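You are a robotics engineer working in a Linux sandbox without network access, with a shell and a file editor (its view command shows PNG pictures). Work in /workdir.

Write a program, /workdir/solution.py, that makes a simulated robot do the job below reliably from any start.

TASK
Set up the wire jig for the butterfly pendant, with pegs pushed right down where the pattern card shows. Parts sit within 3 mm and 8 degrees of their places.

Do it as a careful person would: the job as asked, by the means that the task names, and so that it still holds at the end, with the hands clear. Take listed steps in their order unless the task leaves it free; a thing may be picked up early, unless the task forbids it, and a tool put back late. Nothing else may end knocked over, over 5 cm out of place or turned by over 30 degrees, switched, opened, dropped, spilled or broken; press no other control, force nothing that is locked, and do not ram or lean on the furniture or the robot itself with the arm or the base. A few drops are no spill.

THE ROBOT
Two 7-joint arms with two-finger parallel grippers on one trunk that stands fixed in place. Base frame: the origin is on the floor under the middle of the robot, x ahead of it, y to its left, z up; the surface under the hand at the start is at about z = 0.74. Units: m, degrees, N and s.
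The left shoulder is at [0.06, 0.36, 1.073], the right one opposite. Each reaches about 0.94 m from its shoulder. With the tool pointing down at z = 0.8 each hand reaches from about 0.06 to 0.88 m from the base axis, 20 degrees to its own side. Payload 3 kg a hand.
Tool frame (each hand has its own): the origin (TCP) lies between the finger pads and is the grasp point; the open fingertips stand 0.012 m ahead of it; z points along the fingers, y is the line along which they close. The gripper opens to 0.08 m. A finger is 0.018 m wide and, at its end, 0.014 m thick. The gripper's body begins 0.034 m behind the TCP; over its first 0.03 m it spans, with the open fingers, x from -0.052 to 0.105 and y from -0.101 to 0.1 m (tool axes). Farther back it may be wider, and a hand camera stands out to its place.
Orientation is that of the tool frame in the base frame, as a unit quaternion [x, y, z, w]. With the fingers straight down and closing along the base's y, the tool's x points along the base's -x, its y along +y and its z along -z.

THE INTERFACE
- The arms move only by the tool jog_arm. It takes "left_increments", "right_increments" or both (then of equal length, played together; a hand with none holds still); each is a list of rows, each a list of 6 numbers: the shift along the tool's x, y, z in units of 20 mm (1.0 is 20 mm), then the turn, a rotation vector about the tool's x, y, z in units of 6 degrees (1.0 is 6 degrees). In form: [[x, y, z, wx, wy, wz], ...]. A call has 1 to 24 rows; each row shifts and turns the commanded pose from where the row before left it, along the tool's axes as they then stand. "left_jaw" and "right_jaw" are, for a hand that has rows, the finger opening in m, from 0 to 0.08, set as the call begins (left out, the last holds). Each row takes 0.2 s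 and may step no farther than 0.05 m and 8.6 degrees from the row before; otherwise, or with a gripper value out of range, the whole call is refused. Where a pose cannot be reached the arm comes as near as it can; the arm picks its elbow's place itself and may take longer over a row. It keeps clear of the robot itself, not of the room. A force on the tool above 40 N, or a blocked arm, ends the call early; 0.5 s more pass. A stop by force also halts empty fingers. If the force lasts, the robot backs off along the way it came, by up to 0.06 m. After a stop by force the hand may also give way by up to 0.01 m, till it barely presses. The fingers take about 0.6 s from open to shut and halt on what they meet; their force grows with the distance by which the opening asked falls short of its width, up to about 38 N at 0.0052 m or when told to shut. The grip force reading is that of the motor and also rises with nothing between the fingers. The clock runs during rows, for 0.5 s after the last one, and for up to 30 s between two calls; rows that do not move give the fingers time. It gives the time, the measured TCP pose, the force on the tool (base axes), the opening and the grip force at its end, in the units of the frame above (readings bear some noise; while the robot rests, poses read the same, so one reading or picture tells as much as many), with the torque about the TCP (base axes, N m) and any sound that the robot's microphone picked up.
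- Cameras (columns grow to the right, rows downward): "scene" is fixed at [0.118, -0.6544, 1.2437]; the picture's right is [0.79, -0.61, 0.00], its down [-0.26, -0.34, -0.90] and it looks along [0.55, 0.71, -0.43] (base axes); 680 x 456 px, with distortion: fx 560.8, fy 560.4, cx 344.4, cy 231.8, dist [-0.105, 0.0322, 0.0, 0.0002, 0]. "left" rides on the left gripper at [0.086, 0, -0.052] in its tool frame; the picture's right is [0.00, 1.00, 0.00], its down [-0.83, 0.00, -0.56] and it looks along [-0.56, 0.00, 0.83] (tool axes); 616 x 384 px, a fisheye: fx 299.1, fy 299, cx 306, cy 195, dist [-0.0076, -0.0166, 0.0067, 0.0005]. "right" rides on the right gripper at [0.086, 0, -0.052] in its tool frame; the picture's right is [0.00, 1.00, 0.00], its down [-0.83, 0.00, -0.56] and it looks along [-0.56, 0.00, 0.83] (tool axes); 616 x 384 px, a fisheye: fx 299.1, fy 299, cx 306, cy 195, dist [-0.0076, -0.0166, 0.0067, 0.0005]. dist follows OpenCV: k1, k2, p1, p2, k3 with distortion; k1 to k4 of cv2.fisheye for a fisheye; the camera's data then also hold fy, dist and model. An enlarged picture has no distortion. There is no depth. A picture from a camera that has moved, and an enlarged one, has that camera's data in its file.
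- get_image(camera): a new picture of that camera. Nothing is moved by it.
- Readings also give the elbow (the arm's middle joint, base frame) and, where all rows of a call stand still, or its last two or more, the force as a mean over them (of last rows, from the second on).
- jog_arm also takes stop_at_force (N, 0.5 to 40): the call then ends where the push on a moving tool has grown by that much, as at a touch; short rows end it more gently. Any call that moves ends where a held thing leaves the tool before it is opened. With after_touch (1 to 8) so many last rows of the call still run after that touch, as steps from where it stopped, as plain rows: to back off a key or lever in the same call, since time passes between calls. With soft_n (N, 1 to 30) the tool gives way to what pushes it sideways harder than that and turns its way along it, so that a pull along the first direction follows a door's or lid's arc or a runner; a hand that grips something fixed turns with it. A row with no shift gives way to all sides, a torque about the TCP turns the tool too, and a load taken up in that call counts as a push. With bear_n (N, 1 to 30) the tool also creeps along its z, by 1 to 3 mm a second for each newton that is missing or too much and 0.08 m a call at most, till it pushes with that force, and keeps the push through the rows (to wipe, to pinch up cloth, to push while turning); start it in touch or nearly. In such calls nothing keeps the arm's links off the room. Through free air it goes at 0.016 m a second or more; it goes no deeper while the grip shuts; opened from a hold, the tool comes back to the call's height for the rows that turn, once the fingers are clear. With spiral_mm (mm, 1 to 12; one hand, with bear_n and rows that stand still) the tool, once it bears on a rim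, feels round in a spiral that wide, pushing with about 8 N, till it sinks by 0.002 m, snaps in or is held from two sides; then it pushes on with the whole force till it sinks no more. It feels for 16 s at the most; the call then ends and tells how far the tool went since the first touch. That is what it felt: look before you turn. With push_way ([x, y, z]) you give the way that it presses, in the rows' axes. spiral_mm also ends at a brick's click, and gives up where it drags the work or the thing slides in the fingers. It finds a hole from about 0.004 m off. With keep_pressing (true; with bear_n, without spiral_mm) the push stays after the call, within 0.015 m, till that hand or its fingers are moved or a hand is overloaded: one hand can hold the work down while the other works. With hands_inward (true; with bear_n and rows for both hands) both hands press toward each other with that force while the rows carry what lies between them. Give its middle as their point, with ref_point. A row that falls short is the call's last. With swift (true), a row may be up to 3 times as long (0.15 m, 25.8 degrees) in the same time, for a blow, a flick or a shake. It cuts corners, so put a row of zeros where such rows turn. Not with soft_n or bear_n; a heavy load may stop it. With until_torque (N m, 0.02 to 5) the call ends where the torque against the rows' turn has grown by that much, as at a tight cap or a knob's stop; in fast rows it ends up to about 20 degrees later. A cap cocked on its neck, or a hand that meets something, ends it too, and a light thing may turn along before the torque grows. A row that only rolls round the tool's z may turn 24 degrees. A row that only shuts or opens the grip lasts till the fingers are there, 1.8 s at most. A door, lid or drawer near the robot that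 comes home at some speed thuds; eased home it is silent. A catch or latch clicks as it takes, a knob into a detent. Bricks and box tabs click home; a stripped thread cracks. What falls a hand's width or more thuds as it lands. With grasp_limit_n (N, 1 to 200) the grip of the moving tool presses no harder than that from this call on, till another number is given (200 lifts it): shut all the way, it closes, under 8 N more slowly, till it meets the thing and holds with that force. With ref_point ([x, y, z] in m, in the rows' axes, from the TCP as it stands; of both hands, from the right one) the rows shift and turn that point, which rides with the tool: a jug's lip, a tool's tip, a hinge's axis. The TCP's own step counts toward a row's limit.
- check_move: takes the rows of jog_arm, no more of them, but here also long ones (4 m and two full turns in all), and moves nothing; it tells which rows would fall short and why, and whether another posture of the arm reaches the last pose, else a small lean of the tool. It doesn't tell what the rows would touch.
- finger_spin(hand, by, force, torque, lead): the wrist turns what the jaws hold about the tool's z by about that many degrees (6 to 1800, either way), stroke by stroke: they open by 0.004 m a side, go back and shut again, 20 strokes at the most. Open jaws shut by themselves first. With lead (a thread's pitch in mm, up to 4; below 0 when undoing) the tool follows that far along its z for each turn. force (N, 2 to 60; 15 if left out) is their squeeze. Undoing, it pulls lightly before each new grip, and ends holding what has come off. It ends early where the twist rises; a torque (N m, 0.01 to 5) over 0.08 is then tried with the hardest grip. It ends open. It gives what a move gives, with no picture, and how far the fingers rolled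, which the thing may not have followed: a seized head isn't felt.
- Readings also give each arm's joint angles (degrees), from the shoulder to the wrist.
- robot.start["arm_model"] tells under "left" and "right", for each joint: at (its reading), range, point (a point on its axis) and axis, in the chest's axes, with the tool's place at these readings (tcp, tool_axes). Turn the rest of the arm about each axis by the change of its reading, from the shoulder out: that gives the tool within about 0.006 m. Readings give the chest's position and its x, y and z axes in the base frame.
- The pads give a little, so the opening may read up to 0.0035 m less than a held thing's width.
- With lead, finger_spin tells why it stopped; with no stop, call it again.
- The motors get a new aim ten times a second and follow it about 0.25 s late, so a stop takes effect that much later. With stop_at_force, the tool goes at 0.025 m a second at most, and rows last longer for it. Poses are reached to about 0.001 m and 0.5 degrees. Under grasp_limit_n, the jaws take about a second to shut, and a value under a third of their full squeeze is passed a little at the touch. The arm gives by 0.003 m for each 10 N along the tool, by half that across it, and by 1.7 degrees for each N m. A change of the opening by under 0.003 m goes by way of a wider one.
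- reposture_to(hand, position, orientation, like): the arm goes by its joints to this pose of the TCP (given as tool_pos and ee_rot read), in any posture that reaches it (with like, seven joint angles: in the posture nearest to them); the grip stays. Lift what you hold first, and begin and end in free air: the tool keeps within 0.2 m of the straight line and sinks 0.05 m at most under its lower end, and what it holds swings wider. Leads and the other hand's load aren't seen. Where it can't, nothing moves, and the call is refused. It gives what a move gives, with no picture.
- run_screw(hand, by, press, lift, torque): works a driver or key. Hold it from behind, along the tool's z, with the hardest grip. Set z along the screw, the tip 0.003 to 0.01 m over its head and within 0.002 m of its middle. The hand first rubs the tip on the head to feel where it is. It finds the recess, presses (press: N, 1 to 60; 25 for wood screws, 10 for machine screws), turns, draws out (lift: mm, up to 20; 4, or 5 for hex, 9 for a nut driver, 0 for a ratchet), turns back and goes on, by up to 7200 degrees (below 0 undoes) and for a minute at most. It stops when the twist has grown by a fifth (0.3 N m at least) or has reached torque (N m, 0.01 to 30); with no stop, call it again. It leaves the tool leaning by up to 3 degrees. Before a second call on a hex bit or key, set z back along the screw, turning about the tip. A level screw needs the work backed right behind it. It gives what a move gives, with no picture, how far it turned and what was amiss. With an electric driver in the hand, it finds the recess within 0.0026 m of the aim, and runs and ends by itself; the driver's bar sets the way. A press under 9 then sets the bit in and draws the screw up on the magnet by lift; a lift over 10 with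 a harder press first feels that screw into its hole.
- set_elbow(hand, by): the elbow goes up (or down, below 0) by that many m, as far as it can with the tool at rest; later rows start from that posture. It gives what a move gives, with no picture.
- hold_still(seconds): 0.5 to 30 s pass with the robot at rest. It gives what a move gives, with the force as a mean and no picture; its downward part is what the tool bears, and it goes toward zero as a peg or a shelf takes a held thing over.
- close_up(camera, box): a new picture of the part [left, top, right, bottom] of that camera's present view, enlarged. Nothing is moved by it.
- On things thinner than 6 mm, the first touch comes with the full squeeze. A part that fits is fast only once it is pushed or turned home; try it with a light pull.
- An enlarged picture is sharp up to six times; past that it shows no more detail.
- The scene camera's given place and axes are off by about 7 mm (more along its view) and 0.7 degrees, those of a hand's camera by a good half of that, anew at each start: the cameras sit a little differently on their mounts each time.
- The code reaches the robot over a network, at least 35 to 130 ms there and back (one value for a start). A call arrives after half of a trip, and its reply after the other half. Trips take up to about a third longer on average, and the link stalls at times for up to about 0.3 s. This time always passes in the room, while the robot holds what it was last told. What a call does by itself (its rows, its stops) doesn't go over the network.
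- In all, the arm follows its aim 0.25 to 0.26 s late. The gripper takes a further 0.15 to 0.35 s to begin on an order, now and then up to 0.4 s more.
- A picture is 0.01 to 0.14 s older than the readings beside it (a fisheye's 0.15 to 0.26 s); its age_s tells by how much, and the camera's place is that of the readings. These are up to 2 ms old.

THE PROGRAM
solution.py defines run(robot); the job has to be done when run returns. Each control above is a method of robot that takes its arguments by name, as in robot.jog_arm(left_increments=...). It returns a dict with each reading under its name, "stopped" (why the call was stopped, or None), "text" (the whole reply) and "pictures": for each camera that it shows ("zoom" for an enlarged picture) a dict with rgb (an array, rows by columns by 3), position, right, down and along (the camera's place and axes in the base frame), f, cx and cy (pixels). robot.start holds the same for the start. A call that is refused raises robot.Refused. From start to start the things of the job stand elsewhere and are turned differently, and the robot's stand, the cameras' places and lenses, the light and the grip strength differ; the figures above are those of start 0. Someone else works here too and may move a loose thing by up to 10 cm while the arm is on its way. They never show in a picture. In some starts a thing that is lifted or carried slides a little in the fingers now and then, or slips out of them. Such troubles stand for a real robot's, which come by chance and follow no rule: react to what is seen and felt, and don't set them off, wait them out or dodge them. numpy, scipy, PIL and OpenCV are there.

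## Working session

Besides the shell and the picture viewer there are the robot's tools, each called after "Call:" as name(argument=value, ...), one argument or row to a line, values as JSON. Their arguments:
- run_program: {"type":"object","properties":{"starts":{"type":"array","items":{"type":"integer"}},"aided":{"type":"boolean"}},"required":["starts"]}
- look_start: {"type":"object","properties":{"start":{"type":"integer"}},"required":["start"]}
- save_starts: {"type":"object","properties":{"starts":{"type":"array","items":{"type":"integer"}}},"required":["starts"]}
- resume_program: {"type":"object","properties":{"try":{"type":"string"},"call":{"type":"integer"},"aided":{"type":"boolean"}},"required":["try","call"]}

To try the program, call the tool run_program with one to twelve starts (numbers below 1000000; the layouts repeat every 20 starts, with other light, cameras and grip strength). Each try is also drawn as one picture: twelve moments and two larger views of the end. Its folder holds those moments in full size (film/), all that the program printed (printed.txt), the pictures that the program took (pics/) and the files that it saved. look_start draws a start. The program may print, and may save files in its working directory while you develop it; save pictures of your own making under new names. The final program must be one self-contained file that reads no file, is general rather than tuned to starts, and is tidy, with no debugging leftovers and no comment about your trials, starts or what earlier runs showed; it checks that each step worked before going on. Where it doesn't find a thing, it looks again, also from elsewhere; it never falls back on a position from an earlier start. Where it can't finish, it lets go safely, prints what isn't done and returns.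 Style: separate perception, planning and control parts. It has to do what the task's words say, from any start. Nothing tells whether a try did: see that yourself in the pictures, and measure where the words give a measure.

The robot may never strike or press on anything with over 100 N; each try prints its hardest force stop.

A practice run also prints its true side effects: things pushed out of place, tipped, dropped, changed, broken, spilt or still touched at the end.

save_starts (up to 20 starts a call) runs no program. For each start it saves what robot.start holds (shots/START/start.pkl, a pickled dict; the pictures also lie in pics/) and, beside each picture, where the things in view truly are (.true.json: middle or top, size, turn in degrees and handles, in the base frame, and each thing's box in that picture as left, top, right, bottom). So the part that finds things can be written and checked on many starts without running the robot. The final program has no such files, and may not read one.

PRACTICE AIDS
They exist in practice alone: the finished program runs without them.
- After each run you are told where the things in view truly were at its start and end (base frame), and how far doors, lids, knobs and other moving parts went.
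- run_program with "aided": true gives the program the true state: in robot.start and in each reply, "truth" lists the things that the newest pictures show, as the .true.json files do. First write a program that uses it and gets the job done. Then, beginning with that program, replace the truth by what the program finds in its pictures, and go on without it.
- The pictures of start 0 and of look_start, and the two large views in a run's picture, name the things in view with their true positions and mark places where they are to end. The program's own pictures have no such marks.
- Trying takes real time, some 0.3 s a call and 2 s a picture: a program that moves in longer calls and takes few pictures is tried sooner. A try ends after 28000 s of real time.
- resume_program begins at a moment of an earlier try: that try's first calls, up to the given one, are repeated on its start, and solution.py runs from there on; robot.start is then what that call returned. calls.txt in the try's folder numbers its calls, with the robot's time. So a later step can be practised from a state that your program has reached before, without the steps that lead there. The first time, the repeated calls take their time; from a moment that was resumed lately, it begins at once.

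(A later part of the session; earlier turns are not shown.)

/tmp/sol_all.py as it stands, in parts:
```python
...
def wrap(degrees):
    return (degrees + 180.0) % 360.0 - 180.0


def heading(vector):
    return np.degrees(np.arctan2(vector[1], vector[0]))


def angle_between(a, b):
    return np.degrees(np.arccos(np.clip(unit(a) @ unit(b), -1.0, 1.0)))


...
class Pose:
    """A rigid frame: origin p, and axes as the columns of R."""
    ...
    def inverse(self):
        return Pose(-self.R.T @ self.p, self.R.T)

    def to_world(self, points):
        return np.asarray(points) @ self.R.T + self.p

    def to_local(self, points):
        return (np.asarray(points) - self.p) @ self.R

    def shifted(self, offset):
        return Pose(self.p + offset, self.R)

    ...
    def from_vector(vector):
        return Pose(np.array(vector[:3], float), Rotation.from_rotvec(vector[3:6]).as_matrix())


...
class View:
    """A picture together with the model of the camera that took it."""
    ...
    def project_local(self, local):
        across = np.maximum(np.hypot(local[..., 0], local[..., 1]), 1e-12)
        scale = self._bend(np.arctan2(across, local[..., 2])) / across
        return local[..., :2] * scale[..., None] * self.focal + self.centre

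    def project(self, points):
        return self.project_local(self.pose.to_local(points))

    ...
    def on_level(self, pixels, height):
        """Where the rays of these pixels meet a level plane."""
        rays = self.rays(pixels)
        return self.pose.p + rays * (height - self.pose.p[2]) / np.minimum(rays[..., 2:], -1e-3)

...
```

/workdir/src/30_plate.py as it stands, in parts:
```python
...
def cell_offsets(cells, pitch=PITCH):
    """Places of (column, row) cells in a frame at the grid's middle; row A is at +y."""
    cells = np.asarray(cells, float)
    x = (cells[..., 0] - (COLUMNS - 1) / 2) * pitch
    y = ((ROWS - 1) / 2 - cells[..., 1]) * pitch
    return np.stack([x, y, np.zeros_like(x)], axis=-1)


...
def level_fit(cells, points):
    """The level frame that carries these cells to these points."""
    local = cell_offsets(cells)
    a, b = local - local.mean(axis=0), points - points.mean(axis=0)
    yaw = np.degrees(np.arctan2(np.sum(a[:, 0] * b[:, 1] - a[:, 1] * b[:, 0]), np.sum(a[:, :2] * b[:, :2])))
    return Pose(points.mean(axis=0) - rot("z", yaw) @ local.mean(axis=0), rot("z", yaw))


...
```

View /workdir/dev/v1.png

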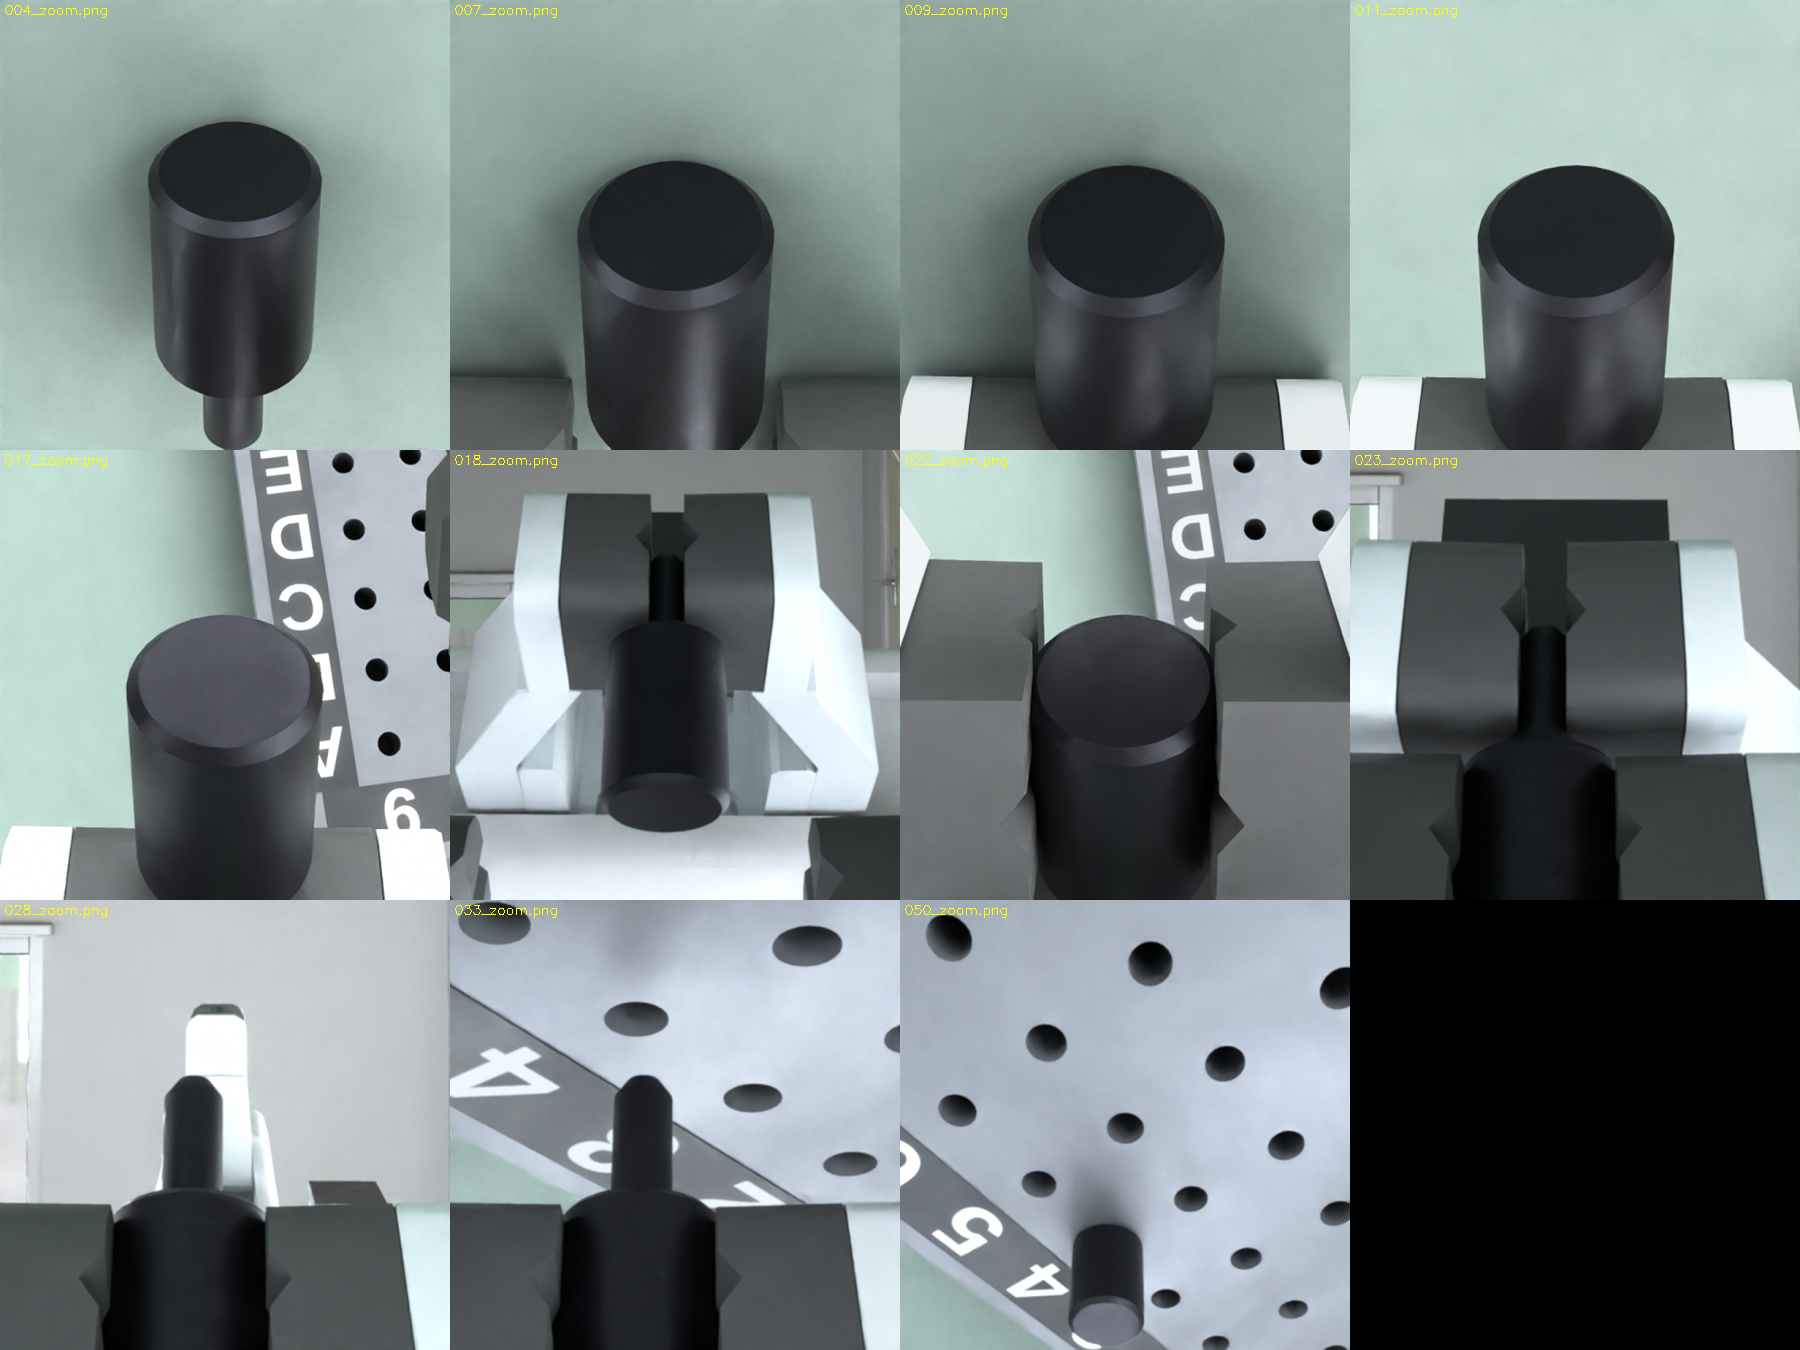

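```bash
cd /workdir; cat >> src/30_plate.py <<'E'
def fit_plate(sightings, mounts=()):
    """Plate frame from (hand, view, cells, pixels) sightings.

    The camera mounts of the hands named in `mounts` are fitted along with it.
    Returns the frame, those mounts' corrections and each sighting's error in pixels.
    """
    _, view, cells, pixels = sightings[-1]
    guess = level_fit(cells, view.on_level(pixels, TABLE_Z + PLATE_SIZE[2]))

    def unpack(x):
        corrections = {hand: Pose.from_vector(x[4 + 6 * k:]) for k, hand in enumerate(mounts)}
        return Pose(guess.p + x[:3], guess.R @ rot("z", np.degrees(x[3]))), corrections

    def errors(x):
        plate, corrections = unpack(x)
        for hand, view, cells, pixels in sightings:
            camera = view.stated @ corrections[hand] if hand in corrections else view.pose
            yield (view.project_local(camera.to_local(plate.to_world(cell_offsets(cells)))) - pixels).ravel()

    def residuals(x):
        return np.concatenate([*errors(x), [x[2] / 0.0005], x[4:] / 0.01])

    x = least_squares(residuals, np.zeros(4 + 6 * len(mounts)), x_scale=0.001, loss="soft_l1").x
    return (*unpack(x), [np.sqrt(np.mean(e ** 2)) for e in errors(x)])


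E
cat > src/70_control.py <<'E'
# ----------------------------------------------------------------------------
# Control: one arm with its gripper and camera
# ----------------------------------------------------------------------------

class Setback(Exception):
    """A step did not work out; the job takes stock and tries again."""


class Arm:
    def __init__(self, robot, name, readings):
        self.robot, self.name, self.readings = robot, name, readings
        self.reach = Reach(name, readings)
        self.aim = self.pose
        self.correction = None

    @property
    def pose(self):
        turn = Rotation.from_quat(self.readings[f"{self.name}_ee_rot"]).as_matrix()
        return Pose(np.array(self.readings[f"{self.name}_tool_pos"], float), turn)

    @property
    def opening(self):
        return self.readings[f"{self.name}_grip_width"]

    @property
    def force(self):
        return np.array(self.readings[f"{self.name}_ft_force"], float)

    def jog(self, rows, jaw=None, **options):
        """Play rows; returns why the robot stopped early, or None."""
        if jaw is not None:
            options[f"{self.name}_jaw"] = float(np.clip(jaw, 0.0, 0.08))
        for first in range(0, len(rows), 24):
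            options[f"{self.name}_increments"] = np.asarray(rows[first:first + 24], float).tolist()
            reply = self.robot.jog_arm(**options)
            self.readings.update(reply)
            if reply["stopped"]:
                self.aim = self.pose
                return reply["stopped"]
        return None

    def move(self, *waypoints, step=0.04, rest=0, **options):
        """Go through the waypoints; returns why the robot stopped early, or None."""
        rows = []
        for waypoint in waypoints:
            for pose in self.reach.path(self.aim, waypoint, step):
                change = self.aim.inverse() @ pose
                rows.append(np.r_[change.p / 0.02, Rotation.from_matrix(change.R).as_rotvec(degrees=True) / 6])
                self.aim = pose
        stopped = self.jog(rows + [np.zeros(6)] * rest, **options)
        if len(rows) > 3 and np.linalg.norm(self.force) < 3:
            drift = self.aim.inverse() @ self.pose
            self.aim = self.aim @ Pose.from_vector(0.25 * np.r_[drift.p, Rotation.from_matrix(drift.R).as_rotvec()])
        return stopped

    def picture(self):
        return View(self.robot.get_image(camera=self.name)["pictures"][self.name], self.correction)

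    def close_up(self, box):
        reply = self.robot.close_up(camera=self.name, box=[int(round(v)) for v in box])
        return View(reply["pictures"]["zoom"], self.correction)


E
cat > src/60_plan.py <<'E'
# ----------------------------------------------------------------------------
# Planning: reach, clearance, grasps
# ----------------------------------------------------------------------------

CAMERA_MOUNT = Pose(np.array([0.086, 0.0, -0.052]), rot("y", -34.3) @ rot("z", 90))


def tool_turn(yaw=0.0, lean=0.0, roll=0.0):
    """Tool axes, fingers down; with lean the fingertips point ahead and the camera dips."""
    return rot("z", yaw) @ rot("x", roll) @ rot("y", -lean) @ TOOL_DOWN


def viewing_pose(point, distance, turn, elevation=22.0):
    """Tool pose that has a point at this distance and this angle off the tool's axis in its camera."""
    ray = rot("y", -elevation) @ UP
    return Pose(point - turn @ (CAMERA_MOUNT.p + distance * ray), turn)


class Reach:
    """What one arm can reach, and paths that keep its last joint within its range."""

    def __init__(self, name, readings):
        self.side = SIDE[name]
        self.shoulder = np.add(readings["chest position"], readings["arm_model"][name]["point"][0])

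    def bearing(self, point):
        return heading(point - self.shoulder)

    def split(self, pose):
        """A tool orientation as a tilt vector and a yaw that is unwrapped along the wrist's range."""
        axis = np.cross(-UP, pose.R[:, 2])
        tilt = axis / max(np.linalg.norm(axis), 1e-9) * angle_between(-UP, pose.R[:, 2])
        level = Rotation.from_rotvec(-tilt, degrees=True).as_matrix() @ pose.R
        middle = self.bearing(pose.p - 0.207 * pose.R[:, 2]) - 45 * self.side
        twist = wrap(heading(-level[:, 0]) - middle)
        return tilt, middle + twist, twist

    def stretch(self, pose):
        """Distance from the shoulder to the wrist."""
        offset = pose.to_local(self.shoulder)
        return np.hypot(np.hypot(offset[0], offset[1]) - 0.088, offset[2] + 0.207)

    def strain(self, pose):
        """Zero for an easy pose, growing towards the limits, infinite beyond them."""
        stretch, twist = self.stretch(pose), abs(self.split(pose)[2])
        if not 0.26 < stretch < 0.712 or twist > 150:
            return np.inf
        return max(0, (stretch - 0.66) / 0.04) ** 2 + max(0, (0.33 - stretch) / 0.06) ** 2 + max(0, (twist - 110) / 40) ** 2

    def path(self, start, end, step):
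        (tilt_a, yaw_a, _), (tilt_b, yaw_b, _) = self.split(start), self.split(end)
        turn = np.hypot(np.linalg.norm(tilt_b - tilt_a), yaw_b - yaw_a)
        count = int(max(1, np.ceil(np.linalg.norm(end.p - start.p) / step), np.ceil(turn / 6.5)))
        for s in np.arange(1, count + 1) / count:
            tilt = Rotation.from_rotvec(tilt_a + s * (tilt_b - tilt_a), degrees=True).as_matrix()
            yield Pose(start.p + s * (end.p - start.p), tilt @ tool_turn(yaw_a + s * (yaw_b - yaw_a)))


E
cat > dev/rec.py <<'E'
# ---- development recorder ----
import pickle as _pk
class Recorder:
    def __init__(s,robot):
        s._r=robot;s.start=robot.start;s.Refused=robot.Refused;s.n=0;s.state={};s.tag='';s.truth=robot.start.get('truth')
    def __getattr__(s,name):
        f=getattr(s._r,name)
        def call(**kw):
            rep=f(**kw)
            s.state.update({k:v for k,v in rep.items() if k.startswith(('left_','right_','time'))})
            if rep.get('pictures'):
                s.truth=rep.get('truth')
                pic=dict(list(rep['pictures'].values())[0]);pic.update(cam=kw['camera'],box=kw.get('box'),tag=s.tag,state=dict(s.state),truth=s.truth)
                _pk.dump(pic,open(f'p{s.n:03d}.pkl','wb'));s.n+=1
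            return rep
        return call
E
cat src/[0-7]*.py dev/rec.py > solution.py; cat >> solution.py <<'E'
def run(robot):
    robot=Recorder(robot);rd=dict(robot.start)
    arms={h:Arm(robot,h,rd) for h in SIDE}
    park=lambda h:Pose(np.array([0.45,0.42*SIDE[h],1.02]),TOOL_DOWN)
    for h in arms: arms[h].move(park(h))
    c=np.array([t for t in robot.start['truth'] if 'plate' in t['name']][0]['centre'])+[0,0,0.008]
    pegs=[t for t in robot.start['truth'] if 'jig peg' in t['name']]
    for h,a in arms.items():
        sg=SIDE[h]
        for x,y in((0.5,0.42),(0.72,0.42),(0.72,0.13),(0.5,0.13)):
            print(a.move(Pose(np.array([x,y*sg,1.0]),tool_turn(0,-12)),rest=2),a.pose.p-a.aim.p)
            robot.tag='survey';v=a.picture()
            if x>0.6:
              for t in pegs:
                q=np.array(t['centre'])
                if 'green' not in t['name'] and q[1]*sg>0 and (abs(q[1])>0.275)==(y>0.3):
                    uv=np.clip(v.project(q),50,v.size-50);robot.tag=('peg',t);a.close_up([*(uv-50),*(uv+50)])
        print(a.move(Pose(np.array([0.52,0.05*sg,1.03]),tool_turn(0,35)),rest=2))
        robot.tag='card';a.picture()
        b=a.reach.bearing(c)
        for yaw,lean,d in((b,-10,.25),(b+70*sg,0,.2),(b,18,.18),(b-70*sg,0,.2)):
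            pose=viewing_pose(c,d,tool_turn(yaw,lean))
            print(a.reach.strain(pose),a.reach.stretch(pose),a.reach.split(pose)[2],a.move(pose,rest=2),a.pose.p-pose.p,rd[h+'_joint angles'])
            robot.tag='cal';a.close_up([146,0,466,300])
        a.move(a.aim.shifted(UP*.08),park(h))
E
df -h /workdir
```

```text
Filesystem      Size  Used Avail Use% Mounted on
/dev/vda        252G  1.6G   80G   2% /
```

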